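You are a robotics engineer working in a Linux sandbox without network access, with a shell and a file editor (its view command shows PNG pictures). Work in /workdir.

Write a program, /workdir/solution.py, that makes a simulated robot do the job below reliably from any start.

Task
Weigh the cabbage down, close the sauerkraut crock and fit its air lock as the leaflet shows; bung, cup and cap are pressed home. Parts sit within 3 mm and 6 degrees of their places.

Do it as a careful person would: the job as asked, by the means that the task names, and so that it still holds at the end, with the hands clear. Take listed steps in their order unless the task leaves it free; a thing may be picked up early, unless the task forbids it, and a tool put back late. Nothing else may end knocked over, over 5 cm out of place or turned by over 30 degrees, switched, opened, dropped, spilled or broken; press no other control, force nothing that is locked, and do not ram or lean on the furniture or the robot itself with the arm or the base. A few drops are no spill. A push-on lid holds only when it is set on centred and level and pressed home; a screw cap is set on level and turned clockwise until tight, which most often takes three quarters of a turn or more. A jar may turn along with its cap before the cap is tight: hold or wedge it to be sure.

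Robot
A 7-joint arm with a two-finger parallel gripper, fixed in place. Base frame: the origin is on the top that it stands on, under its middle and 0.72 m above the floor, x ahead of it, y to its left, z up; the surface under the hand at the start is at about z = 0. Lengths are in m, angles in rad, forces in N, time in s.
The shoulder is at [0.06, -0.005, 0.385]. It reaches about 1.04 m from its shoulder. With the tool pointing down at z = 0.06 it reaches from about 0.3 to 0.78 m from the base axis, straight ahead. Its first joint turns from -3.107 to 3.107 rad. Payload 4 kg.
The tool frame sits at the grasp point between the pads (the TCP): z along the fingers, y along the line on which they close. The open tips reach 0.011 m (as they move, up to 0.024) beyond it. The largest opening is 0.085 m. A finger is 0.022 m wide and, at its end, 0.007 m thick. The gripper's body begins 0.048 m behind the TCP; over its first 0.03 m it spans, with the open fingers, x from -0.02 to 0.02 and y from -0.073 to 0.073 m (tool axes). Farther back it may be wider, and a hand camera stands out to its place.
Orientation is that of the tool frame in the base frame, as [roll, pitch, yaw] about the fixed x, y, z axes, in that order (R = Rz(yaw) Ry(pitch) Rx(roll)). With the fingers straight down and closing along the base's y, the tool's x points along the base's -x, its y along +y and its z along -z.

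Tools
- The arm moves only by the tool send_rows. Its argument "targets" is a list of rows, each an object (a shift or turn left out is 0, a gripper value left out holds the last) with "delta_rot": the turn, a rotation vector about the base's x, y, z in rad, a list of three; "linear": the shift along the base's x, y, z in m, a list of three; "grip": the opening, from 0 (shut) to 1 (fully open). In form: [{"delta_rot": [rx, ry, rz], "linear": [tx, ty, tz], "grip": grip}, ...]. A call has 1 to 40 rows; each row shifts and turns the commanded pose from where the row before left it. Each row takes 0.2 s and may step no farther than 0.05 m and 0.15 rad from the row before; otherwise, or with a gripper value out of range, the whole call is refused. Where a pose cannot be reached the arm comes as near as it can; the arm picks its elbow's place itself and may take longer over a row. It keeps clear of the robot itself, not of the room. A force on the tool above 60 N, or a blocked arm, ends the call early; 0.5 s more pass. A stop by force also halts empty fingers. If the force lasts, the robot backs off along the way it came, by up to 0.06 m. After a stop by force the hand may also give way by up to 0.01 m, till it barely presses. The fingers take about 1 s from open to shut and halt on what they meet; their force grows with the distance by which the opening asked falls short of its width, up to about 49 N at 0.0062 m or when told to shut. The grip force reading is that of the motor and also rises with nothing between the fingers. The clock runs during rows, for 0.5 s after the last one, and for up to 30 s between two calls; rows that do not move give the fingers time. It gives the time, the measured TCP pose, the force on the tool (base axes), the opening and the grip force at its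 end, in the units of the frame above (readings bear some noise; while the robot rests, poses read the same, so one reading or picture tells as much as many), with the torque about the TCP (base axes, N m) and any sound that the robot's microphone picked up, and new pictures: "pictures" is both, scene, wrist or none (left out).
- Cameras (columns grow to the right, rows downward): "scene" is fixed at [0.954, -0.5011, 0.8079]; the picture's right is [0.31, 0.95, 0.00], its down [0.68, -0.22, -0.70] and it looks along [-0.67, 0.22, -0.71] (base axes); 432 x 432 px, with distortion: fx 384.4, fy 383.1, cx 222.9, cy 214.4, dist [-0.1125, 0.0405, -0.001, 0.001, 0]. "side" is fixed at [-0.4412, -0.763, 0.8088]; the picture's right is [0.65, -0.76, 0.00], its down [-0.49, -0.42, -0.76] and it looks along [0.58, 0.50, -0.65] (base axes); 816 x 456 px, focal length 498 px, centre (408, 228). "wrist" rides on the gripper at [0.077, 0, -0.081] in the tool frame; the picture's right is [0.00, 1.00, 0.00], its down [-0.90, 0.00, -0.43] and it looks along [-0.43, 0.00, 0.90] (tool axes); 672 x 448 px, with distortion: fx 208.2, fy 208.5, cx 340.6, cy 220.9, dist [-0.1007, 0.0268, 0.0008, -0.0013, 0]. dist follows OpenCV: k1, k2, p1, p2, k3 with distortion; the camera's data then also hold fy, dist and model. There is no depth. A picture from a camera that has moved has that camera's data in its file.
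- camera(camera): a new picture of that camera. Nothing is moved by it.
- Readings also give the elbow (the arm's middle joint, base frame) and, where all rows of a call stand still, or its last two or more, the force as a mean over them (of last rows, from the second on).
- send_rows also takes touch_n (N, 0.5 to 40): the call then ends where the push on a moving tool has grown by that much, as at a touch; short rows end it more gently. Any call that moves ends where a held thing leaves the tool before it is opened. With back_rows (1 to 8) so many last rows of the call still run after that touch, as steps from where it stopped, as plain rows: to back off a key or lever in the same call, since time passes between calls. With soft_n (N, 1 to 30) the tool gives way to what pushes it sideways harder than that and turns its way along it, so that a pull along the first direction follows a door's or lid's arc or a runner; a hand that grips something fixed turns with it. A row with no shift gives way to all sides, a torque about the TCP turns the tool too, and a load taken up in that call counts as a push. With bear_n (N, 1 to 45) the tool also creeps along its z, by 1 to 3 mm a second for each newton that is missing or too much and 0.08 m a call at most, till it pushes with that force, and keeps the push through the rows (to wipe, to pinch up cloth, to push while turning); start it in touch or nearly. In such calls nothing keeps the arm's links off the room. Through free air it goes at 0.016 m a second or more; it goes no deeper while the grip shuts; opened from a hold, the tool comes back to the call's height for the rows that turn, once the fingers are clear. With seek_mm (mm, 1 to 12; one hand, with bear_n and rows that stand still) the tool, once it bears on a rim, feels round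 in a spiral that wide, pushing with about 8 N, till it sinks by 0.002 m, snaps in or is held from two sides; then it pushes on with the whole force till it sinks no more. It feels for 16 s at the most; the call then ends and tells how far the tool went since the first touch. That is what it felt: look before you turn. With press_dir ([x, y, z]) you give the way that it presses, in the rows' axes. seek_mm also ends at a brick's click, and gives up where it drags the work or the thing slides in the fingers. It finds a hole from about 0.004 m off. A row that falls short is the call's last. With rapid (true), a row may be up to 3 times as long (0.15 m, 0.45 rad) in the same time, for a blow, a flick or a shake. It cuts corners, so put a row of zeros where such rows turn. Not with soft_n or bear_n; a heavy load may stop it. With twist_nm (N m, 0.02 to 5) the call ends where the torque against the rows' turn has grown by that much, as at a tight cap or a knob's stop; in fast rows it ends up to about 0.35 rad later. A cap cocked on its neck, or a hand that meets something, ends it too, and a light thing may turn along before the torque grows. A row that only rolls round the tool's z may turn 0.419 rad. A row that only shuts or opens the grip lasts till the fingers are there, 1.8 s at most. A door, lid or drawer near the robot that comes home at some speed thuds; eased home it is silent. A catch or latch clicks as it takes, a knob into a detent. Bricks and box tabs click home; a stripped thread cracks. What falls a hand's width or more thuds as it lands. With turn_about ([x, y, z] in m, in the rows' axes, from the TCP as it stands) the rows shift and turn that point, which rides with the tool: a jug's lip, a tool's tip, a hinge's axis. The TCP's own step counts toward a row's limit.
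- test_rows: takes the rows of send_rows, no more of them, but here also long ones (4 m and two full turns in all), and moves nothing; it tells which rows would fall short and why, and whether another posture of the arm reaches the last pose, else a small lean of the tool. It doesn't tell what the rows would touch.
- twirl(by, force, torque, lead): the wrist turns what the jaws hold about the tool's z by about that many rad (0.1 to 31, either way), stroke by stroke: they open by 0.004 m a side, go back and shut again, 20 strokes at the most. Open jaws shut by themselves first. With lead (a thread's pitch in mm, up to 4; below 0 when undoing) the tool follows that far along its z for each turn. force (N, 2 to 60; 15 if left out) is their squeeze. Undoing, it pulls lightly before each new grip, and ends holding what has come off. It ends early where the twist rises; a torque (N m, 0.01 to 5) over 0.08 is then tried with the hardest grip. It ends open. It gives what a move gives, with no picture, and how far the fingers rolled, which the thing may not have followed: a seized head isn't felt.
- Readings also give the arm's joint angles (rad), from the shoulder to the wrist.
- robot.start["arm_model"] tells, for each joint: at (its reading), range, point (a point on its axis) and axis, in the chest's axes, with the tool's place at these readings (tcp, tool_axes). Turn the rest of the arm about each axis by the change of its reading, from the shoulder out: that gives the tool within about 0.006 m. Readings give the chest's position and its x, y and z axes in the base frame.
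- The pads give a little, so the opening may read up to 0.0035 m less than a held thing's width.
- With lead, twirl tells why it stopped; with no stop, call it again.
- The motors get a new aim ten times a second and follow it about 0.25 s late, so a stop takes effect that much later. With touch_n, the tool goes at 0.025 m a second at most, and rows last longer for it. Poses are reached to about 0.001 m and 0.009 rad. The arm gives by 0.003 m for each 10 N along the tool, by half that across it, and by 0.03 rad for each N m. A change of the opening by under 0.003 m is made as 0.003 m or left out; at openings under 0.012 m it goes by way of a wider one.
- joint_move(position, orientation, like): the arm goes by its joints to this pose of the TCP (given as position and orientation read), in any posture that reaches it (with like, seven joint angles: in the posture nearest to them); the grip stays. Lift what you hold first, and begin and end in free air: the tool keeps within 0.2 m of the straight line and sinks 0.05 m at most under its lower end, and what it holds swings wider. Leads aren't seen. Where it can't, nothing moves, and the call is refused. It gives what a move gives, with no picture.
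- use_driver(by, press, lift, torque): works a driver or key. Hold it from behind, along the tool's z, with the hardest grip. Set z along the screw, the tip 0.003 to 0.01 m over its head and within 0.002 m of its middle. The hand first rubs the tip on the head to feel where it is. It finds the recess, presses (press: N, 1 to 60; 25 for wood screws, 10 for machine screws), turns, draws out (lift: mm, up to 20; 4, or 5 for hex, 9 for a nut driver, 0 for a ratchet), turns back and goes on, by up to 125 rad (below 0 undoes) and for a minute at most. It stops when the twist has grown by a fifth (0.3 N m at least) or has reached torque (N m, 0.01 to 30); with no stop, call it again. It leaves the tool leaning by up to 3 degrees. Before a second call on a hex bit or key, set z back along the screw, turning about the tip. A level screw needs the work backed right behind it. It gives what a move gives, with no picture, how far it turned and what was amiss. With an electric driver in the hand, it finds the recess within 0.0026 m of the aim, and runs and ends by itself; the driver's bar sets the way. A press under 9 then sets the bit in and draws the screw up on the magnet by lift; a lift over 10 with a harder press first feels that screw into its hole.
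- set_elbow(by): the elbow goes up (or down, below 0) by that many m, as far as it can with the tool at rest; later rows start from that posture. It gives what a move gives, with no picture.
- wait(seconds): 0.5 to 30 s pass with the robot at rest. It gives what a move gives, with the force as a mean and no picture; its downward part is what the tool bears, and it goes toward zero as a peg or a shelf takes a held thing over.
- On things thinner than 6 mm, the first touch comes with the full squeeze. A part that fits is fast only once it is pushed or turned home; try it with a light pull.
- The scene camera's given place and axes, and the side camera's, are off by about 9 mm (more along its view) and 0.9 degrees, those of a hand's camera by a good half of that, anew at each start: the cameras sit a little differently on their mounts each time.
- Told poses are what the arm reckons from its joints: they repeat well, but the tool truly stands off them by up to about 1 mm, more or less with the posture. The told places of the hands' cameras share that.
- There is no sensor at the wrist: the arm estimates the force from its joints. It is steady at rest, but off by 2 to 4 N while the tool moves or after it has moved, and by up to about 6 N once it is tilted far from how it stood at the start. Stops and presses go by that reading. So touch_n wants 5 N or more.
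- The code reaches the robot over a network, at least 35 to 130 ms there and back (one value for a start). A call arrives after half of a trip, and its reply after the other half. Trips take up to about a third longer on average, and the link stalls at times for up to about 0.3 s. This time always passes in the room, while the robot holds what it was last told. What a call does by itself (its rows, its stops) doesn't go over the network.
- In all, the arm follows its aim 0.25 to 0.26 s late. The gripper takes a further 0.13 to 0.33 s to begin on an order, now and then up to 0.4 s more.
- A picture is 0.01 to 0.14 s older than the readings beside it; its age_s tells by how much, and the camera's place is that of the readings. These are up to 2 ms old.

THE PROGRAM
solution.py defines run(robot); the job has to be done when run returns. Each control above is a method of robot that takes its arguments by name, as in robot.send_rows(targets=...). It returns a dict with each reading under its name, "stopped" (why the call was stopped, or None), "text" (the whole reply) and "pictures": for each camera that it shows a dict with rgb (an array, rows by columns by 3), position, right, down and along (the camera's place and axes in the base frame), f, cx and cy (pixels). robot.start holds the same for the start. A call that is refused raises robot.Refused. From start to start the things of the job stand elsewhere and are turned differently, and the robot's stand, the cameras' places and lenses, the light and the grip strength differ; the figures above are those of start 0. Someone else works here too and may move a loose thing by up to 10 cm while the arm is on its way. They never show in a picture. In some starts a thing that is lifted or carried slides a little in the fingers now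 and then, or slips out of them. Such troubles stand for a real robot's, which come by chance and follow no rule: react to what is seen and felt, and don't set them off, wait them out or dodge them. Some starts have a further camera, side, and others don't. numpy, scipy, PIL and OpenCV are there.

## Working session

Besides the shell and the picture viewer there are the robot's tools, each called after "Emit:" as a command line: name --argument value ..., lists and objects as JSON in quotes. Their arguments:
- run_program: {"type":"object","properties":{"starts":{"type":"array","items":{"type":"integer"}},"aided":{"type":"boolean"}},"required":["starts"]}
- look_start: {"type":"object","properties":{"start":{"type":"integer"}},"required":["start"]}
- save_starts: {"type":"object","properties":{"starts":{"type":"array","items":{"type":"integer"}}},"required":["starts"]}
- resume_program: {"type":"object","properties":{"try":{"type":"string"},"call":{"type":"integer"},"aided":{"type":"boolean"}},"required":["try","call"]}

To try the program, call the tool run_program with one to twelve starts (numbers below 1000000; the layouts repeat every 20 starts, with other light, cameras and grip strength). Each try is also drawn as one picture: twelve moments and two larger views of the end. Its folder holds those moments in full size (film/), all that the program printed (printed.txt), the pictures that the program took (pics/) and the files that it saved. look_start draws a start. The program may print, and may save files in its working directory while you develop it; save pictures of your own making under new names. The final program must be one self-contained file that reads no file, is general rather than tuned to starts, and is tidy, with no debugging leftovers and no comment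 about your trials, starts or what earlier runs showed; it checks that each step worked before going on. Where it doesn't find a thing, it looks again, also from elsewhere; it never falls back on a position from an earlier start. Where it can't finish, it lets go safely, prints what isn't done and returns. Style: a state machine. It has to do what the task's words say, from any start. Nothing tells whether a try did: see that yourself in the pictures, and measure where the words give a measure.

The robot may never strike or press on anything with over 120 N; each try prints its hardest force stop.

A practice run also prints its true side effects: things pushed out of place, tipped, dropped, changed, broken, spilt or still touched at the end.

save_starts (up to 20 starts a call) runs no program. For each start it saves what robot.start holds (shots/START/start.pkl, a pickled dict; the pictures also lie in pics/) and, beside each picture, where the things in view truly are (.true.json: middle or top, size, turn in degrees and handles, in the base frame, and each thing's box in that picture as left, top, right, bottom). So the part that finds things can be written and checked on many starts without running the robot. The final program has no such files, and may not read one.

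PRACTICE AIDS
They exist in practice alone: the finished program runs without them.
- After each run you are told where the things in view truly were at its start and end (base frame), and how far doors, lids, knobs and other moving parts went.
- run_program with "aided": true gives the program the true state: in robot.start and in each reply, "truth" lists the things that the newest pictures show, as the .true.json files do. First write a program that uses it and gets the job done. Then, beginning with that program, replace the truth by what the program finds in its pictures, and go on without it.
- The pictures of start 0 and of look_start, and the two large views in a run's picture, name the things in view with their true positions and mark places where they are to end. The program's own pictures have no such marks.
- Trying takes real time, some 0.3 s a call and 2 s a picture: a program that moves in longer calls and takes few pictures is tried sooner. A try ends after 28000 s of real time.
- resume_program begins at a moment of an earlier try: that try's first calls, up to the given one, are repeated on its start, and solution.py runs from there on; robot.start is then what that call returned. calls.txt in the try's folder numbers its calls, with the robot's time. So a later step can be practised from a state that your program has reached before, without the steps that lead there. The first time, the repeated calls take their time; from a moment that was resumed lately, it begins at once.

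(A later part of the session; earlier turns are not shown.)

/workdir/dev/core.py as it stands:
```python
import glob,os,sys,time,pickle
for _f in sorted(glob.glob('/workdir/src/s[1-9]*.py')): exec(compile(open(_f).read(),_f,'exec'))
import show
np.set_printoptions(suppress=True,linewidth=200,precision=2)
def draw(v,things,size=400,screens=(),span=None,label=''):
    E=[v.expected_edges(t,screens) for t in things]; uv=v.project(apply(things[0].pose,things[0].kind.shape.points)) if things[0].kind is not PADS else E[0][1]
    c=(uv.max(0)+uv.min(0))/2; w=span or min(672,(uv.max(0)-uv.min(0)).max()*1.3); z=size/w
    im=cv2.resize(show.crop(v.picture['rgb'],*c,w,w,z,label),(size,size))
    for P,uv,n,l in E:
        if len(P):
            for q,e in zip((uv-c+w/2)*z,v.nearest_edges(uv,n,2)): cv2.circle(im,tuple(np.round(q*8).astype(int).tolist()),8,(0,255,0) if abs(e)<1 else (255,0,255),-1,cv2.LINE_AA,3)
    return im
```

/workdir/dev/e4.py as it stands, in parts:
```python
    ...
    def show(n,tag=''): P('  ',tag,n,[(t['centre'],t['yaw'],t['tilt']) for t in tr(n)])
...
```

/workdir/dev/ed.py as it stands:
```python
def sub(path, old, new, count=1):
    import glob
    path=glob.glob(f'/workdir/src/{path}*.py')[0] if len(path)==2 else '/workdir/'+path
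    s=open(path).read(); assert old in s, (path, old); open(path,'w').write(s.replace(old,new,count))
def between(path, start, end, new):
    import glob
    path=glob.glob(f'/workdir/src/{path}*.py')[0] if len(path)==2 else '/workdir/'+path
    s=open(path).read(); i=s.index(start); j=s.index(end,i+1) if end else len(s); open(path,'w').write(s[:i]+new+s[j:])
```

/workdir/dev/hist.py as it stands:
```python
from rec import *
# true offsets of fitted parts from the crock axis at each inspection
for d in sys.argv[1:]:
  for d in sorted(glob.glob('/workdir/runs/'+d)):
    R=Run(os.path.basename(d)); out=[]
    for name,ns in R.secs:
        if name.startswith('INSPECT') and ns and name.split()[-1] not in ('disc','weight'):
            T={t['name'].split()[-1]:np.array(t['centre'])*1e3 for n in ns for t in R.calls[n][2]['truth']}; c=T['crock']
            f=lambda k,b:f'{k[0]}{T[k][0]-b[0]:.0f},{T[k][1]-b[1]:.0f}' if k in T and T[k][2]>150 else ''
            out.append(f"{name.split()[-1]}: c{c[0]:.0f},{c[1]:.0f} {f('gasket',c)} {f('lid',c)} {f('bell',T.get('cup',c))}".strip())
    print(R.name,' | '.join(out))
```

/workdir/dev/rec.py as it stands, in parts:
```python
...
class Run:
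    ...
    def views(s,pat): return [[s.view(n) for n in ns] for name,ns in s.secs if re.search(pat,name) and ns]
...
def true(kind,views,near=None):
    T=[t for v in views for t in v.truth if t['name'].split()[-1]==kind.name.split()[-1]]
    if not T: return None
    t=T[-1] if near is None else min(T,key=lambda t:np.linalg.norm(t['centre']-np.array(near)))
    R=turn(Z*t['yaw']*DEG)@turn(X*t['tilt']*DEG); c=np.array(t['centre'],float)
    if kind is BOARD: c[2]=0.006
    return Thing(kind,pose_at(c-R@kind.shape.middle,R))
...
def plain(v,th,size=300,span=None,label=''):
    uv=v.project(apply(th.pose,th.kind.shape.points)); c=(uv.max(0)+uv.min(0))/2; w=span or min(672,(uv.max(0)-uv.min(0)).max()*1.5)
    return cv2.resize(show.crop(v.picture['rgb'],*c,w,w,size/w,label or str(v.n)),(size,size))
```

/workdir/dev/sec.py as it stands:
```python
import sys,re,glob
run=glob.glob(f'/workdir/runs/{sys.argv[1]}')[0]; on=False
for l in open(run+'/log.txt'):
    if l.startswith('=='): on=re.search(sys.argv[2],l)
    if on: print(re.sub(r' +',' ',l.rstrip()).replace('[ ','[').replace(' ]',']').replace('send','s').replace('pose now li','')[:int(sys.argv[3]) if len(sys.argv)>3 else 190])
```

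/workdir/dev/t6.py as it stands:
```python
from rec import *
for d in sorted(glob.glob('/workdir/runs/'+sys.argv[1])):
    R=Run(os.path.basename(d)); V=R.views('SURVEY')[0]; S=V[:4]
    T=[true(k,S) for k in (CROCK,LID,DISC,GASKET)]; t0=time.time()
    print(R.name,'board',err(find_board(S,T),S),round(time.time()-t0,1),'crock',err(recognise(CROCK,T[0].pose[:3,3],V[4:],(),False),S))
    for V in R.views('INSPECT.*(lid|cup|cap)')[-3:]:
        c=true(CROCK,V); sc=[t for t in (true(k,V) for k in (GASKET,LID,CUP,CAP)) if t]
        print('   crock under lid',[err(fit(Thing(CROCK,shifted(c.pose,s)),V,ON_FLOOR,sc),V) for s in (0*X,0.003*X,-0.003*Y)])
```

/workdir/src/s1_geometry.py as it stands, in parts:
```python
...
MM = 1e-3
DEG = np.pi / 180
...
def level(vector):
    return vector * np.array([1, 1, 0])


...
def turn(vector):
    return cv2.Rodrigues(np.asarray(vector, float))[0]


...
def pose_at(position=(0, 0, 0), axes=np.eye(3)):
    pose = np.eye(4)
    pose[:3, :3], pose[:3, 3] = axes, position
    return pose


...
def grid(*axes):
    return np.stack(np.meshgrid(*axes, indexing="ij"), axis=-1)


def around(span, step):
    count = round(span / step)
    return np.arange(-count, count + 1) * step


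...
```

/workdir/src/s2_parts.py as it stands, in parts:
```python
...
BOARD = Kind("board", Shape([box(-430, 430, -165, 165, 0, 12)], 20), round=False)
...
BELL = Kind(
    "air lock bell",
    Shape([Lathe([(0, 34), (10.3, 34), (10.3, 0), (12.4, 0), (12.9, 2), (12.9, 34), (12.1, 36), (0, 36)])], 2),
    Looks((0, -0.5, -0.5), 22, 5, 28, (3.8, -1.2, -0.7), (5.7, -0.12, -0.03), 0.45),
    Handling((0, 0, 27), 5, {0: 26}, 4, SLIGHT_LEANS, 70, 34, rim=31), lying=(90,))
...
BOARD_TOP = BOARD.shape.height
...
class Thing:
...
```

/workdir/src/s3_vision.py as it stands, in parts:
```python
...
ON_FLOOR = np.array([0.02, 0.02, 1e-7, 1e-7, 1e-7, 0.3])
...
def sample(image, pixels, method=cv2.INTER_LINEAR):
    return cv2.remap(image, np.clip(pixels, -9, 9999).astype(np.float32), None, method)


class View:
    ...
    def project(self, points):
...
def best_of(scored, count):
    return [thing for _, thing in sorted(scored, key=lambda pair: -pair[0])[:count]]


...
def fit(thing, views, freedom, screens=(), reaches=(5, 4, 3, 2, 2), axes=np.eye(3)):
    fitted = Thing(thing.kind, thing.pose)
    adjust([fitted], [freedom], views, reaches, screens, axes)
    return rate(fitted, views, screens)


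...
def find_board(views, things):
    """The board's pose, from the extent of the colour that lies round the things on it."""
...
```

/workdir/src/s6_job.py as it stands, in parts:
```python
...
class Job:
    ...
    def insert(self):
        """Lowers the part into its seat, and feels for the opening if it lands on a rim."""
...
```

View /workdir/v/a.png

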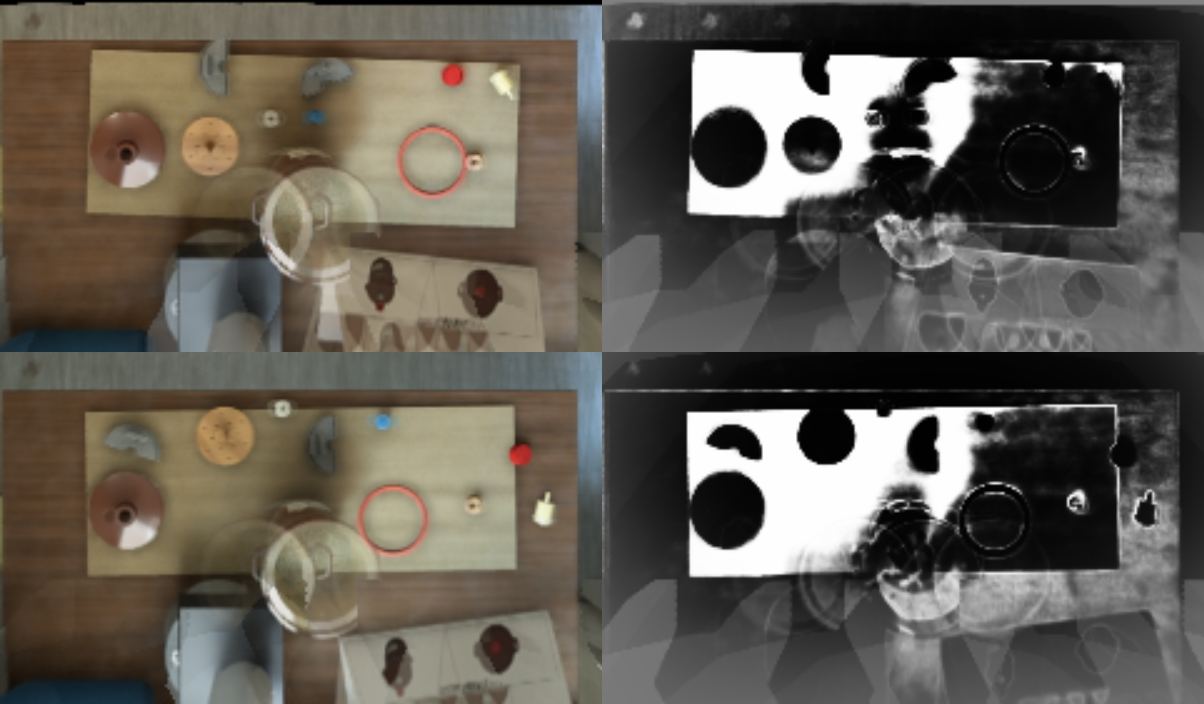

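```bash
cd /workdir/dev && cat > /tmp/e.py <<'E'
import sys; sys.path.insert(0,'/workdir/dev')
from ed import *
between('s3','def find_board','def calibrate_on_pads','''def find_board(views, crock):
    """The board under the crock; all along its edge it is lighter and less red than the table."""
    shape, step = BOARD.shape, 5 * MM
    on_top = shape.points[:, 2] == BOARD_TOP
    inward = np.cross(Z, shape.tangents[on_top])
    sides = shape.points[on_top] + step * np.array([inward, -inward])
    places = level(crock.middle) + grid(around(0.2, step), around(0.13, step), [0]).reshape(-1, 1, 3)
    shades = [view.colour @ np.float32((0.5, -2, 0)) for view in views]
    guesses = []
    for axes in (turn(Z * angle) for angle in around(7 * DEG, DEG)):
        inner, outer = (places + (sides @ axes.T)[:, None]).astype(np.float32)
        scores = 0
        for view, shade in zip(views, shades):
            inside, outside = view.project(inner), view.project(outer)
            contrast = np.tanh((sample(shade, inside) - sample(shade, outside)) / 0.2)
            scores = scores + (contrast * sample(view.open, outside, cv2.INTER_NEAREST)).sum(1)
        guesses.append((scores.max(), Thing(BOARD, pose_at(places[scores.argmax(), 0], axes))))
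    return max((fit(guess, views, ON_FLOOR, [crock]) for guess in best_of(guesses, 2)), key=evidence_for)


''')
E
python3 /tmp/e.py; sed -i 's/find_board(S,T)/find_board(S,T[0])/' t6.py; python3 t6.py '00[67]_*' | grep board; ls ../shots | head -50; python3 - <<'E'
import cv2,glob,numpy as np,show
L=[cv2.resize(cv2.imread(f),(240,240)) for f in sorted(glob.glob('/workdir/shots/*/pics/*scene.png'))[:20]]
show.grid(L,5)
E
```

```text
006_start3 board [ 0.1  1.  -0. ] s0.75 e2357 T0/0 y-0.2/0 2.8 crock [ 0.9 -0.3 -0.5] s0.85 e5538 T0/0 y0.0/0
007_start0 board [-1.   4.6 -0. ] s0.57 e1347 T0/0 y0.3/1 2.5 crock [-0.5  0.9  0.7] s0.84 e4566 T0/0 y-179.8/1
007_start1 board [ 0.3  0.9 -0. ] s0.77 e2474 T0/0 y1.9/2 2.1 crock [-0.  -0.  -0.8] s0.84 e4899 T0/0 y0.8/2
007_start2 board [-0.4  0.9 -0. ] s0.74 e2339 T0/0 y0.8/1 2.0 crock [ 0.4  0.  -0.6] s0.85 e4990 T0/0 y0.8/1
007_start4 board [-0.4  0.7 -0. ] s0.80 e2629 T0/0 y-0.8/-1 2.1 crock [ 0.1 -0.5 -0.5] s0.86 e4791 T0/0 y-0.5/-1
007_start7 board [-1.3  0.8 -0. ] s0.75 e2383 T0/0 y-0.9/-1 2.0 crock [-0.1 -0.2 -0.7] s0.87 e5545 T0/0 y-0.7/-1
007_start9 board [ 0.1 -0.9 -0. ] s0.70 e2022 T0/0 y0.6/0 2.0 crock [-0.   0.2 -1.2] s0.73 e3737 T0/0 y1.3/0
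0
1
10
11
12
13
14
15
16
17
18
19
2
3
4
5
6
7
8
9
```

View /workdir/v/a.png

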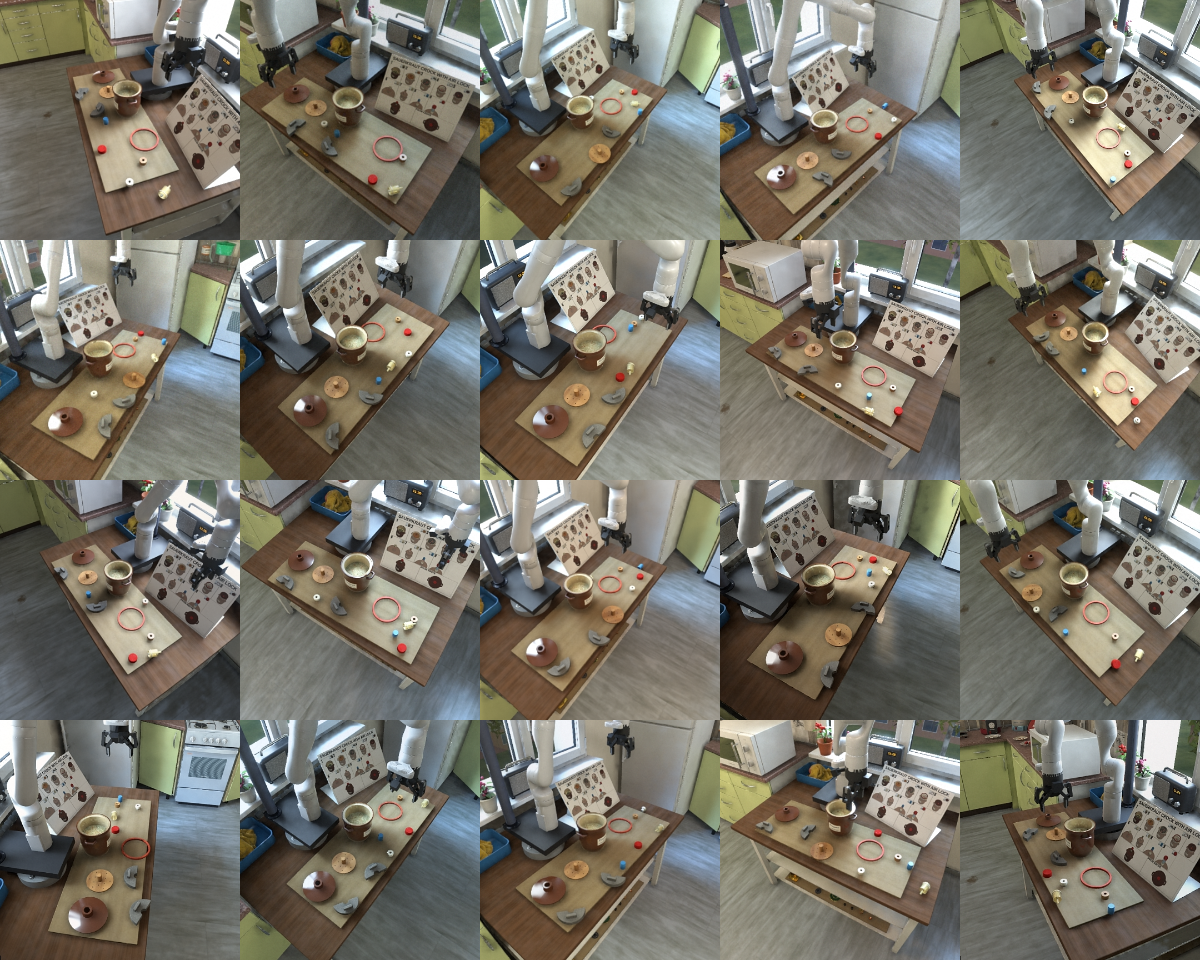

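```bash
cd /workdir && grep -c seek runs/00[67]_*/log.txt; for s in 0 1 4 9; do echo "--- $s"; python3 dev/sec.py 007_start$s 'INSERT lid' 170 | head -14; done; awk '/^==/{s=$0} /seek/{print FILENAME, s}' runs/00[67]_*/log.txt; cd dev; python3 hist.py '00[67]_*'
```

```text
runs/006_start3/log.txt:1
runs/007_start0/log.txt:1
runs/007_start1/log.txt:7
runs/007_start2/log.txt:2
runs/007_start4/log.txt:1
runs/007_start7/log.txt:1
runs/007_start9/log.txt:0
--- 0
== INSERT lid
 #120 t283 s4 [0.3 0. -15.2] {'touch_n': 8} -> [141.5 -223.6 226.2] F[-0.3 -0.5 -2.1] g37.6/48
 #121 t284 s2 [-0.4 -0.1 -8.9] {'touch_n': 8} -> [141.3 -224.4 218.4] F[-1. -1.3 0.7] g37.6/49
 #122 t285 s1 [-0.1 0.5 -0.8] -> [140.8 -224.5 218.1] F[-1.1 -2.8 1.9] g37.6/48
 #123 t286 s1 [0.2 0.6 -0.6] -> [141.3 -224.4 217.7] F[-0.9 -2.9 2.2] g37.6/48
 #124 t286 s1 [-0.1 0.5 -0.3] -> [140.6 -222.6 216.8] F[-2.5 -2.4 1.2] g37.6/49
 #125 t287 s1 [0.4 -0.8 0.4] -> [141.5 -223. 215.6] F[-2. 0.3 -3.] g37.6/48
 #126 t289 s5 [-0.4 -0.7 -9.3] {'touch_n': 8} -> [140.4 -223.6 213.] F[-1.2 0.5 -2.2] g37.6/48 row 5: TOUCH pos {'stopped in row 5': 'the force on the tool changed by as 
 #127 t290 s3 [0. 0. 0.] {'grip': 53.0} -> [140.4 -223.6 212.9] F[-1.4 0.4 1.6] g53.1/0
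 #128 t291 s2 [0. 0. 39.8] -> [141.4 -223.6 252.7] F[-1.2 -0.1 -0.1] g53.1/0
 #129 t293 s3 [0. 0. 0.] {'grip': 85.0} -> [141.4 -223.5 252.5] F[-1.2 0.1 -0.3] g85.1/0
 -> INSPECT cpu 0.1
--- 1
== INSERT lid
 #149 t341 s4 [-0. -0.1 -15.4] {'touch_n': 8} -> [167.8 -225.6 224.7] F[-0.9 1.4 -3.9] g38.0/46
 #150 t342 s2 [0.3 -0.2 -8.2] {'touch_n': 8} -> [168.2 -225.9 216.5] F[-1. 1.5 -3.7] g38.0/45
 #151 t343 s6 [-0.1 0.1 -11.] {'touch_n': 8} -> [168. -225.8 215.6] F[-0.8 0.1 -3.4] g38.0/45 row 3: TOUCH pos {'stopped in row 3': 'the force on the tool changed by as m
 #152 t360 s6 [0. 0. 0.] {'bear_n': 10, 'seek_mm': 4} -> [169.3 -229.4 211.] F[-3.7 -0.9 2.4] g37.7/44 {'the tool went since the first touch': '[0.0015, -0.0031, -0.0001]
 #153 t362 s3 [0. 0. -5.5] {'touch_n': 8} -> [169.2 -229.2 211.1] F[-1.4 -0.1 -2.4] g37.7/44 row 3: TOUCH pos {'stopped in row 3': 'the force on the tool changed by as mu
 #154 t363 s3 [0. 0. 0.] {'grip': 53.0} -> [170.2 -228.6 211.] F[-0.6 -1.4 -0.5] g53.1/0
 #155 t364 s2 [0. 0. 41.] -> [169.8 -228.3 252.6] F[1.1 -0.2 -1.5] g53.1/0
 #156 t366 s3 [0. 0. 0.] {'grip': 85.0} -> [169.8 -228.2 252.4] F[0.8 0. -1.6] g85.3/0
 -> INSPECT cpu 0.1
== INSERT lid
 #168 t390 s4 [-0.2 0.9 -14.9] {'touch_n': 8} -> [166.9 -224.5 224.5] F[0. 1.1 -3.6] g38.9/38
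 #169 t391 s1 [0.3 -0.2 0.4] -> [167.1 -224.7 224.8] F[0. 1. -3.7] g38.9/38
 #170 t392 s2 [0.3 -0. -8.7] {'touch_n': 8} -> [167.6 -225.4 217.3] F[-1.8 -1.3 -0.5] g38.9/37
--- 4
== INSERT lid
 #132 t281 s4 [0.3 -0.4 -15.] {'touch_n': 8} -> [166.3 -221.9 224.4] F[0.4 0.8 -4.3] g37.5/47
 #133 t282 s2 [0.3 -0.3 -8.4] {'touch_n': 8} -> [166.9 -222.1 217.1] F[-0.1 1.4 -4.2] g37.5/47 row 2: TOUCH pos {'stopped in row 2': 'the force on the tool changed by as 
 #134 t285 s6 [0. 0. 0.] {'bear_n': 10, 'seek_mm': 4} -> [166.9 -221.7 211.1] F[-0.1 -0.1 -2.9] g37.5/47 row 6: it sank and bears again, or is held from two sides; the co
 #135 t286 s4 [0. 0. -6.1] {'touch_n': 8} -> [167. -221.8 211.1] F[0.4 -0.7 -3.5] g37.5/47 row 3: TOUCH pos {'stopped in row 3': 'the force on the tool changed by as much
 #136 t288 s3 [0. 0. 0.] {'grip': 53.0} -> [167. -221.8 211.] F[0.5 -1. 0.2] g53.2/0
 #137 t288 s2 [0. 0. 41.3] -> [167.1 -221.7 252.3] F[0.6 1.3 -0.3] g53.2/0
 #138 t290 s3 [0. 0. 0.] {'grip': 85.0} -> [167.1 -221.7 252.4] F[0.9 1. 0.5] g85.3/0
 -> INSPECT cpu 0.1
--- 9
== INSERT lid
 #144 t319 s4 [-0.7 0.2 -14.7] {'touch_n': 8} -> [141.4 -221.3 224.3] F[-1.1 -0.6 -1.4] g37.5/48
 #145 t320 s2 [-0.2 0.3 -8.4] {'touch_n': 8} -> [141.1 -221.6 215.6] F[-1.8 -0.5 -1.1] g37.5/48
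 #146 t321 s1 [0.1 0.4 0.2] -> [141.6 -220.8 216.1] F[-2. -1. -0.8] g37.5/48
 #147 t323 s6 [-0.4 -0.2 -11.2] {'touch_n': 8} -> [140.8 -220.5 211.1] F[-1. -2.3 -0.7] g37.5/48 row 5: TOUCH pos {'stopped in row 5': 'the force on the tool changed by a
 #148 t324 s3 [0. 0. 0.] {'grip': 53.0} -> [140.8 -220.5 211.1] F[-0.8 -2.7 2.6] g53.2/0
 #149 t325 s2 [0. 0. 39.4] -> [141.1 -221.1 250.9] F[-0.6 -0.5 2.3] g53.2/0
 #150 t327 s3 [0. 0. 0.] {'grip': 85.0} -> [141.2 -221.1 250.7] F[-0.7 -0.3 2.2] g85.3/0
 -> INSPECT cpu 0.1
runs/006_start3/log.txt == INSERT lid
runs/007_start0/log.txt == INSERT air lock cup
runs/007_start1/log.txt == INSERT lid
runs/007_start1/log.txt == INSERT lid
runs/007_start1/log.txt == INSERT lid
runs/007_start1/log.txt == INSERT lid
runs/007_start1/log.txt == INSERT lid
runs/007_start1/log.txt == INSERT lid
runs/007_start1/log.txt == INSERT lid
runs/007_start2/log.txt == INSERT lid
runs/007_start2/log.txt == INSERT air lock bell
runs/007_start4/log.txt == INSERT lid
runs/007_start7/log.txt == INSERT air lock bell
006_start3 gasket: c158,-217 g2,1 | lid: c159,-218 g-2,0 l-3,-1 | lid: c159,-218 g-1,1 l0,0 | bung: c159,-218 g-1,1 l0,1 | cup: c159,-218 g-1,0 l0,0 | bell: c159,-218 g-1,0 l0,0 b0,1 | cap: c159,-218 g-1,1 l0,1 b0,1
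007_start0 gasket: c142,-225 g1,-1 | lid: c142,-225 g0,2 l-1,1 | bung: c142,-225 g0,1 l-1,0 | cup: c142,-225 g0,2 l-1,1 | bell: c142,-225 g0,1 l0,-1 b0,-2 | cap: c142,-225 g0,0 l0,-1 b0,-2
007_start1 gasket: c167,-225 g0,1 | lid: c168,-225 g0,-2 l1,-3 | lid: c169,-216 g1,0 l1,0 | lid: c169,-216 g-1,0 l-1,-1 | lid: c170,-217 g-1,-2 l-2,-2 | lid: c170,-217 g-2,-1 l-1,0 | lid: c170,-218 g-1,-1 l0,-1
007_start2 gasket: c149,-236 g0,1 | lid: c149,-235 g2,0 l3,1 | lid: c149,-235 g1,-1 l0,-1 | bung: c149,-235 g1,-1 l0,-1 | cup: c149,-235 g1,-1 l0,-1
007_start4 gasket: c165,-220 g0,-2 | lid: c165,-220 g1,-1 l1,-1 | bung: c165,-221 g1,-1 l1,0 | cup: c165,-221 g1,-1 l2,0 | bell: c165,-221 g1,-1 l2,0 b1,-2 | cap: c166,-221 g1,1 l2,2 b0,-2
007_start7 gasket: c153,-215 g0,-1 | lid: c153,-215 g0,-1 l0,0 | bung: c153,-216 g0,0 l1,0 | cup: c153,-216 g0,0 l0,0 | bell: c153,-216 g0,0 l0,0 b1,1 | cap: c153,-216 g0,0 l0,0 b1,1
007_start9 gasket: c141,-221 g0,0 | lid: c141,-221 g0,0 l0,0 | bung: c141,-221 g0,0 l0,0 | cup: c141,-221 g0,0 l0,0 | bell: c141,-221 g0,0 l0,0 b1,-3 | cap: c141,-221 g0,0 l0,0 b1,-3
```

```bash
cd /workdir && python3 dev/sec.py 007_start4 '(INSERT|PRESS).*(bung|cup|cap)' 150
```

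```text
== INSERT bung
 #156 t330 s4 [-0.2 0.2 -14.] {'touch_n': 8} -> [166.1 -220.1 255.7] F[1.1 1.2 -0.5] g29.5/48
 #157 t330 s1 [0.1 -0.4 -0.1] -> [167. -221. 255.7] F[2.7 1.6 -0.9] g29.5/48
 #158 t331 s1 [-0.5 0.2 -0.1] -> [166. -220.2 255.6] F[1.7 1.4 -1.4] g29.5/47
 #159 t333 s4 [0.2 -0.5 -14.] {'touch_n': 8} -> [166.3 -220.5 241.8] F[0.1 -0.6 -0.1] g29.5/48
 #160 t334 s6 [-0.1 -0.2 -11.2] {'touch_n': 8} -> [166.4 -221. 237.] F[-0.9 1.4 -1.] g29.5/48 row 6: TOUCH pos {'stopped in row 6': 'the force on the 
 #161 t336 s6 [0. 0. 0.] {'bear_n': 25} -> [166.4 -221.3 236.7] F[-3.6 5.2 24.5] g29.5/47
 #162 t337 s1 [0. 0. 6.3] -> [166.4 -221.2 236.9] F[0.7 0.9 8.3] g29.5/48
 #163 t338 s1 [0. 0. 1.8] -> [166.4 -221.3 236.9] F[1.1 1.3 6.5] g29.5/48
 #164 t338 s1 [0. 0. 1.3] -> [166.3 -221.3 236.9] F[1.8 0.4 0.8] g29.5/48
 #165 t340 s3 [0. 0. 0.] {'grip': 46.0} -> [166.3 -221.3 236.9] F[1.8 -0.3 -1.] g46.5/0
 #166 t341 s2 [0. 0. 27.7] -> [166.3 -220.6 264.5] F[0.8 -0.1 -1.] g46.5/0
 #167 t343 s3 [0. 0. 0.] {'grip': 85.0} -> [166.5 -220.6 264.4] F[0.8 -0.1 -0.9] g85.3/0
 -> PRESS cpu 0.1
== PRESS bung
 #168 t345 s3 [0. 0. 0.] {'grip': 0.0} -> [166.6 -220.6 264.3] F[0.8 -0.1 -1.] g0.0/36
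 #169 t347 s5 [-0.3 -0.7 2.5] -> [166.6 -222. 266.5] F[-1. 2.4 -1.1] g0.0/36
 #170 t348 s4 [-0.3 0.7 -14.7] {'touch_n': 8} -> [165.9 -220.1 251.8] F[-0.2 1. 0.1] g0.0/36
 #171 t349 s1 [0.2 -0.8 0.] -> [166.1 -221.9 252.2] F[-0.3 0.2 -0.4] g0.0/36
 #172 t350 s1 [0.1 0.4 -0.3] -> [166.9 -221. 251.9] F[0. 0.7 -0.2] g0.0/36
 #173 t350 s1 [-0.5 -0.2 -0.1] -> [165.9 -222. 252.] F[0.4 0.3 0.] g0.0/36
 #174 t351 s1 [0.2 0.5 -0.1] -> [165.5 -220.7 251.4] F[-0.4 0.7 -0.8] g0.0/35
 #175 t353 s7 [0.8 -0.6 -12.6] {'touch_n': 8} -> [166.3 -221.1 248.3] F[1.9 1.2 -0.2] g0.0/35 row 5: TOUCH pos {'stopped in row 5': 'the force on the 
 #176 t355 s6 [0. 0. 0.] {'bear_n': 25} -> [166.6 -221.4 248.] F[-0.9 6.3 25.2] g0.0/38
 #177 t356 s1 [0. 0. 6.5] -> [166.6 -221.6 248.2] F[0.4 0.8 8.8] g0.0/38
 #178 t356 s1 [0. 0. 1.9] -> [166.4 -221.4 248.2] F[1.5 0. 3.3] g0.0/38
 #179 t358 s6 [0. 0. 0.] {'bear_n': 35} -> [166.4 -222.1 247.8] F[-2. 4.7 33.8] g0.0/38
 #180 t359 s1 [0. 0. 8.9] -> [166.7 -222.3 248.1] F[0.3 -0.6 9.7] g0.0/38
 #181 t359 s1 [0. 0. 2.2] -> [166.6 -222.3 248.1] F[2. 0.1 6.6] g0.0/38
 #182 t360 s1 [0. 0. 1.3] -> [166.1 -221. 248.4] F[0.7 0.3 -0.2] g0.0/36
 #183 t362 s6 [0. 0. 0.] {'bear_n': 45} -> [166.2 -221.2 247.1] F[-5.4 8. 45.2] g0.0/38 {'heard': 'snap'}
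 #184 t363 s1 [0. 0. 12.1] -> [166.1 -221.5 247.2] F[-0.3 2.5 13.7] g0.0/38
 #185 t364 s1 [0. 0. 3.3] -> [166. -221.4 247.3] F[1.6 0.4 3.5] g0.0/38
 #186 t364 s1 [0. 0. 19.6] -> [166. -220.4 265.7] F[0.5 0.3 -2.1] g0.0/35
 #187 t367 s3 [0. 0. 0.] {'grip': 85.0} -> [166.1 -220.6 265.4] F[0.7 0.6 -2.2] g85.3/0
 -> INSPECT cpu 0.1
== INSERT air lock cup
 #207 t423 s8 [0.4 -0. -33.4] {'touch_n': 8} -> [177.4 -217.7 265.1] F[-1.2 1. 0.9] g32.5/23
 #208 t424 s1 [0.6 -0.2 0.4] -> [179.3 -218.1 265.1] F[-1.6 0.9 0.2] g32.5/23
 #209 t424 s1 [-0.8 0.1 0.4] -> [177.6 -217.9 265.9] F[-0.9 1.3 0.2] g32.5/23
 #210 t425 s1 [0.4 -0. -0.2] -> [177.7 -218. 265.8] F[-0.9 1.3 0.2] g32.5/22
 #211 t427 s5 [0.5 0.1 -19.5] {'touch_n': 8} -> [178.5 -218.4 245.4] F[-2.6 0.7 -0.7] g32.5/23
 #212 t427 s1 [-0.2 0.3 0.6] -> [178.7 -217.7 246.5] F[-2.1 -0.5 -0.2] g32.5/23
 #213 t428 s1 [-0.4 -0.2 -0.2] -> [178.8 -217.7 246.4] F[-0.9 0.2 0.4] g32.5/23
 #214 t429 s1 [-0.4 -0.2 -0.1] -> [178.3 -218.3 246.1] F[0.2 1.5 0.] g32.5/22
 #215 t430 s6 [-0.1 0.4 -10.8] {'touch_n': 8} -> [178.1 -217.8 242.3] F[0.1 1.1 1.8] g32.5/23 row 6: TOUCH pos {'stopped in row 6': 'the force on the 
 #216 t432 s6 [0. 0. 0.] {'bear_n': 25} -> [178.2 -217.8 240.6] F[2.6 -0.2 24.8] g32.5/22 {'heard': 'snap'}
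 #217 t433 s1 [0. 0. 3.3] -> [178. -217.8 240.7] F[0.8 -0.5 17.1] g32.5/23
 #218 t434 s1 [0. 0. 2.2] -> [178. -217.8 240.7] F[1.1 0.2 11.3] g32.5/23
 #219 t435 s1 [0. 0. 1.3] -> [178. -217.8 240.7] F[0.3 0.3 5.6] g32.5/23
 #220 t437 s3 [0. 0. 0.] {'grip': 48.0} -> [178.1 -217.8 240.7] F[-1.1 0.3 -0.9] g48.5/0
 #221 t438 s3 [0. 0. 60.9] -> [177.7 -217.7 299.7] F[-1.6 0.4 -0.7] g48.5/0 q[0.1 1. 0.7 1.9 0.4 1.4 -2.5]
 #222 t440 s3 [0. 0. 0.] {'grip': 85.0} -> [177.7 -217.9 299.2] F[-2.3 1.5 -0.1] g85.3/0
 -> INSPECT cpu 0.1
== INSERT air lock cap
 #270 t537 s4 [0.9 0.6 -16.4] {'touch_n': 8} -> [164.4 -217.8 300.6] F[0.2 0.5 -2.6] g40.8/24
 #271 t538 s3 [0.4 0. -13.1] {'touch_n': 8} -> [164.9 -217.5 286.7] F[0.5 -0.4 -1.] g40.8/23
 #272 t540 s6 [-0.1 -0.3 -10.2] {'touch_n': 8} -> [165.1 -217.8 285.] F[-0.5 1.2 1.] g40.8/24 row 5: TOUCH pos {'stopped in row 5': 'the force on the 
 #273 t542 s6 [0. 0. 0.] {'bear_n': 25} -> [166.8 -218.4 270.5] F[2.8 3.1 6.4] g40.0/20 {'heard': 'snap'}
 #274 t542 s1 [0. 0. 1.2] -> [166.8 -218.3 270.6] F[0.6 0.6 -2.] g40.0/19 {'out of reach, approached as far as the arm can': 'row 1 (row 1: joint 4 at
 #275 t544 s3 [0. 0. 0.] {'grip': 55.0} -> [166.8 -218.3 270.5] F[0.1 0. -2.7] g55.3/0
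 #276 t545 s2 [0. 0. 42.] -> [167.1 -218.4 293.] F[0.7 1.7 -1.6] g55.3/0 {'out of reach, approached as far as the arm can': "row 2 (row 2: the arm wou
 #277 t547 s3 [0. 0. 0.] {'grip': 85.0} -> [167.1 -218.3 292.9] F[0.7 1.7 -1.6] g85.3/0
 -> INSPECT cpu 0.1
```

```bash
cd /workdir && grep -h -A0 'inspected bell' runs/00[67]_*/log.txt | cut -c1-200; for s in 0 7 9; do echo "--- $s"; python3 dev/sec.py 007_start$s '(CARRY|INSERT).*bell' 170 | tail -16; done; ls runs/007_start9; cd dev; python3 - <<'E'
from rec import *
L=[]
for n in ('007_start0','007_start9','007_start4'):
    R=Run(n); V=R.views('INSPECT.*bell')[-1]; b=true(BELL,V)
    print([t for t in V[-1].truth if t['name'].split()[-1] in('bell','cup')])
    L+=[plain(v,b,300,110) for v in V]
show.grid(L,4)
E
```

```text
 inspected bell [ 159.2 -216.7  251.8] T3.3 y179.6 s0.61 e122 ERR [ 0.2  0.3 -0.2] T0 y-131.0 | base lid [ 160.1 -217.3  186.7] T0.0 y179.7 s0.00 e0 ERR [ 1.1  0.7 -0.3] T0 y120.0
--
 inspected bell [ 141.9 -225.   253.3] T3.1 y-74.8 s0.55 e85 ERR [-0.1  3.   1.3] T1 y-168.0 | base lid [ 141.9 -224.4  188.2] T0.0 y-74.8 s0.00 e0 ERR [-0.1  1.6  1.2] T0 y60.0
--
 inspected bell [ 167.8 -222.9  252.6] T1.1 y-0.1 s0.66 e128 ERR [-0.2  0.1  0.6] T1 y59.0 | base lid [ 166.7 -221.   186.8] T0.0 y-59.7 s0.00 e0 ERR [-0.3 -0.  -0.2] T0 y75.0
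--
 inspected bell [ 153.7 -215.1  251.7] T1.9 y-179.8 s0.62 e127 ERR [-0.3 -0.1 -0.3] T0 y2.0 | base lid [ 153.8 -215.5  187.2] T0.0 y-59.4 s0.00 e0 ERR [0.8 0.5 0.2] T0 y75.0
--
 inspected bell [ 143.2 -223.9  251.7] T2.8 y0.1 s0.74 e158 ERR [ 1.2  0.1 -0.3] T1 y-100.0 | base lid [ 141.7 -221.8  185.7] T0.0 y0.0 s0.00 e0 ERR [ 0.7 -0.8 -1.3] T0 y61.0
--- 0
 #228 t484 s6 [0.8 -3.9 5.8] -> [141.8 -226.4 339.9] F[0.7 0.4 0.3] g25.7/22
 -> INSERT cpu 0.1
== INSERT air lock bell
 #229 t486 s4 [0.2 0.1 -15.5] {'touch_n': 8} -> [141.4 -226.4 324.] F[-0.5 -0.6 1.4] g25.7/23
 #230 t487 s1 [0.4 0.1 0.3] -> [142.7 -226.6 324.1] F[-0.8 -0.3 0.8] g25.7/22
 #231 t487 s1 [-0.5 0.2 0.2] -> [141.4 -226.4 324.] F[-1.1 -0.2 -0.3] g25.7/23
 #232 t488 s1 [0.4 0.1 0.3] -> [142.3 -225.6 324.6] F[-0.8 0.7 -0.1] g25.7/22
 #233 t489 s1 [-0.2 -0.5 -0.1] -> [142.2 -226.7 324.6] F[-1.7 0.6 -0.1] g25.7/23
 #234 t491 s7 [-0.2 0.4 -31.] {'touch_n': 8} -> [142.4 -225.5 293.9] F[-0.6 0.6 -1.4] g25.7/22
 #235 t492 s1 [-0.3 -0.6 -0.2] -> [142.2 -225.6 293.8] F[0.7 1.7 -1.1] g25.7/23
 #236 t492 s1 [-0.1 -0.5 -0.1] -> [141.9 -226.7 293.7] F[1.2 1.7 -1.1] g25.7/23
 #237 t494 s6 [0.1 0.4 -11.1] {'touch_n': 8} -> [141.4 -227.1 287.4] F[-0.3 0. -0.6] g25.7/22 row 5: TOUCH pos {'stopped in row 5': 'the force on the tool changed by as m
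 #238 t496 s3 [0. 0. 0.] {'grip': 40.0} -> [141.4 -227.1 287.3] F[0.2 0. -0.5] g39.6/0
 #239 t497 s2 [0. 0. 27.2] -> [141.7 -227. 314.1] F[1.4 0.7 0.3] g39.6/0
 #240 t499 s3 [0. 0. 0.] {'grip': 85.0} -> [142. -226.6 314.3] F[1.1 0.7 0.4] g85.1/0
 -> INSPECT cpu 0.1
--- 7
== CARRY air lock bell
 #284 t595 s16 [44.6 215.6 275.4] -> [154.3 -215. 332.6] F[-1. -0.6 0.] g25.1/17 q[-1.3 -0.1 -0.1 2.2 -0. 1. 0.2]
 #285 t596 s1 [0. 0. 0.] {'pictures': 'wrist'} -> [154.3 -215.1 332.5] F[-1.1 -0.6 0.1] g25.1/18
 inhand bell [152.7 -211.8 301.6] T1.8 y-59.7 s0.79 e119 ERR [-1.3 3.2 -4.4] T1 y0.0 | moved [-3.6 0.1 3.9] [-0. 1.6 0.] | plan [0.5 0.1 -0.5] T1 y0.0
 #286 t598 s6 [1.7 -3.9 3.4] -> [156. -218.8 336.] F[-1.1 -1.1 0.4] g25.1/17
 -> INSERT cpu 0.2
== INSERT air lock bell
 #287 t599 s4 [-0. -0.2 -15.1] {'touch_n': 8} -> [156.1 -219. 320.5] F[-1.5 -1.6 1.9] g25.1/17
 #288 t601 s7 [-0.1 -0. -27.8] {'touch_n': 8} -> [155.7 -219.5 307.4] F[0.7 -1.4 0.5] g25.1/17 row 5: TOUCH pos {'stopped in row 5': 'the force on the tool changed by as 
 #289 t608 s6 [0. 0. 0.] {'bear_n': 10, 'seek_mm': 4} -> [154.4 -216.2 287.6] F[-0.7 0.7 1.9] g25.1/17 row 6: it sank and bears again, or is held from two sides; the comm
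 #290 t609 s3 [0. 0. -5.9] {'touch_n': 8} -> [154.4 -216.3 287.6] F[-0.9 -0.9 0.9] g25.1/16 row 3: TOUCH pos {'stopped in row 3': 'the force on the tool changed by as muc
 #291 t611 s3 [0. 0. 0.] {'grip': 40.0} -> [154.4 -216.3 287.6] F[-0.7 -1. 0.1] g40.0/0
 #292 t612 s2 [0. 0. 29.6] -> [154.4 -216. 316.9] F[0.1 -1.1 0.] g40.0/0
 #293 t614 s3 [0. 0. 0.] {'grip': 85.0} -> [154.4 -216.1 316.7] F[0.1 -0.9 0.] g85.3/0
 -> INSPECT cpu 0.1
--- 9
== CARRY air lock bell
 #268 t548 s22 [-427.5 59.1 274.9] -> [142.4 -221.5 330.7] F[-0.8 -1. 1.5] g25.1/19 q[-1.8 -0.1 -0.6 2.2 -0. 1. -0.]
 #269 t549 s1 [0. 0. 0.] {'pictures': 'wrist'} -> [142.5 -221.5 330.6] F[-0.8 -1. 1.6] g25.1/19
 inhand bell [142. -220.1 301.5] T1.4 y-74.8 s0.84 e125 ERR [-1. 1.9 -2.5] T0 y-99.0 | moved [-1.4 -0. 1.6] [0. 1.3 -0.] | plan [-0.6 0.6 -0.8] T0 y-99.0
 #270 t551 s6 [-0.4 -2.2 2.2] -> [141.7 -223. 333.1] F[-1.3 -1.1 1.3] g25.1/19
 -> INSERT cpu 0.2
== INSERT air lock bell
 #271 t552 s4 [0.4 -0.7 -15.3] {'touch_n': 8} -> [141.8 -224. 317.6] F[-0.8 -2.2 1.6] g25.1/18
 #272 t554 s6 [0.3 0.3 -26.2] {'touch_n': 8} -> [143. -224. 291.1] F[0.1 -1.6 1.3] g25.1/18
 #273 t555 s1 [-0.6 0.2 0.2] -> [141.9 -223.6 291.3] F[0.1 -1.5 1.2] g25.1/19
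 #274 t556 s6 [0.2 -0.1 -10.9] {'touch_n': 8} -> [141.9 -224.1 287.2] F[0.3 0.6 2.5] g25.1/19 row 5: TOUCH pos {'stopped in row 5': 'the force on the tool changed by as m
 #275 t558 s3 [0. 0. 0.] {'grip': 40.0} -> [141.9 -224.1 287.2] F[0.3 0.7 1.7] g39.7/0
 #276 t559 s2 [0. 0. 31.2] -> [142.2 -223. 319.2] F[-0.6 -0.3 0.4] g39.7/0
 #277 t561 s3 [0. 0. 0.] {'grip': 85.0} -> [142.1 -223.1 319.] F[-0.6 -0.3 0.5] g85.3/0
 -> INSPECT cpu 0.1
calls.txt
film
film.png
log.txt
pics
printed.txt
rec.pkl
solution.py
[{'name': 'air lock bell', 'centre': [0.142, -0.228, 0.252], 'size': [0.026, 0.026, 0.036], 'yaw': -168.0, 'tilt': 1, 'foot_top_z': [0.234, 0.271]}, {'name': 'air lock cup', 'centre': [0.142, -0.226, 0.235], 'size': [0.04, 0.038, 0.064], 'yaw': -97.0, 'tilt': 0, 'foot_top_z': [0.203, 0.267]}]
[{'name': 'air lock bell', 'centre': [0.142, -0.224, 0.252], 'size': [0.026, 0.026, 0.036], 'yaw': -100.0, 'tilt': 1, 'foot_top_z': [0.234, 0.271]}, {'name': 'air lock cup', 'centre': [0.141, -0.221, 0.235], 'size': [0.04, 0.038, 0.064], 'yaw': 121.0, 'tilt': 0, 'foot_top_z': [0.203, 0.267]}]
[{'name': 'air lock bell', 'centre': [0.168, -0.223, 0.252], 'size': [0.026, 0.026, 0.036], 'yaw': 59.0, 'tilt': 1, 'foot_top_z': [0.234, 0.271]}, {'name': 'air lock cup', 'centre': [0.167, -0.221, 0.235], 'size': [0.04, 0.038, 0.064], 'yaw': 50.0, 'tilt': 0, 'foot_top_z': [0.203, 0.267]}]
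```

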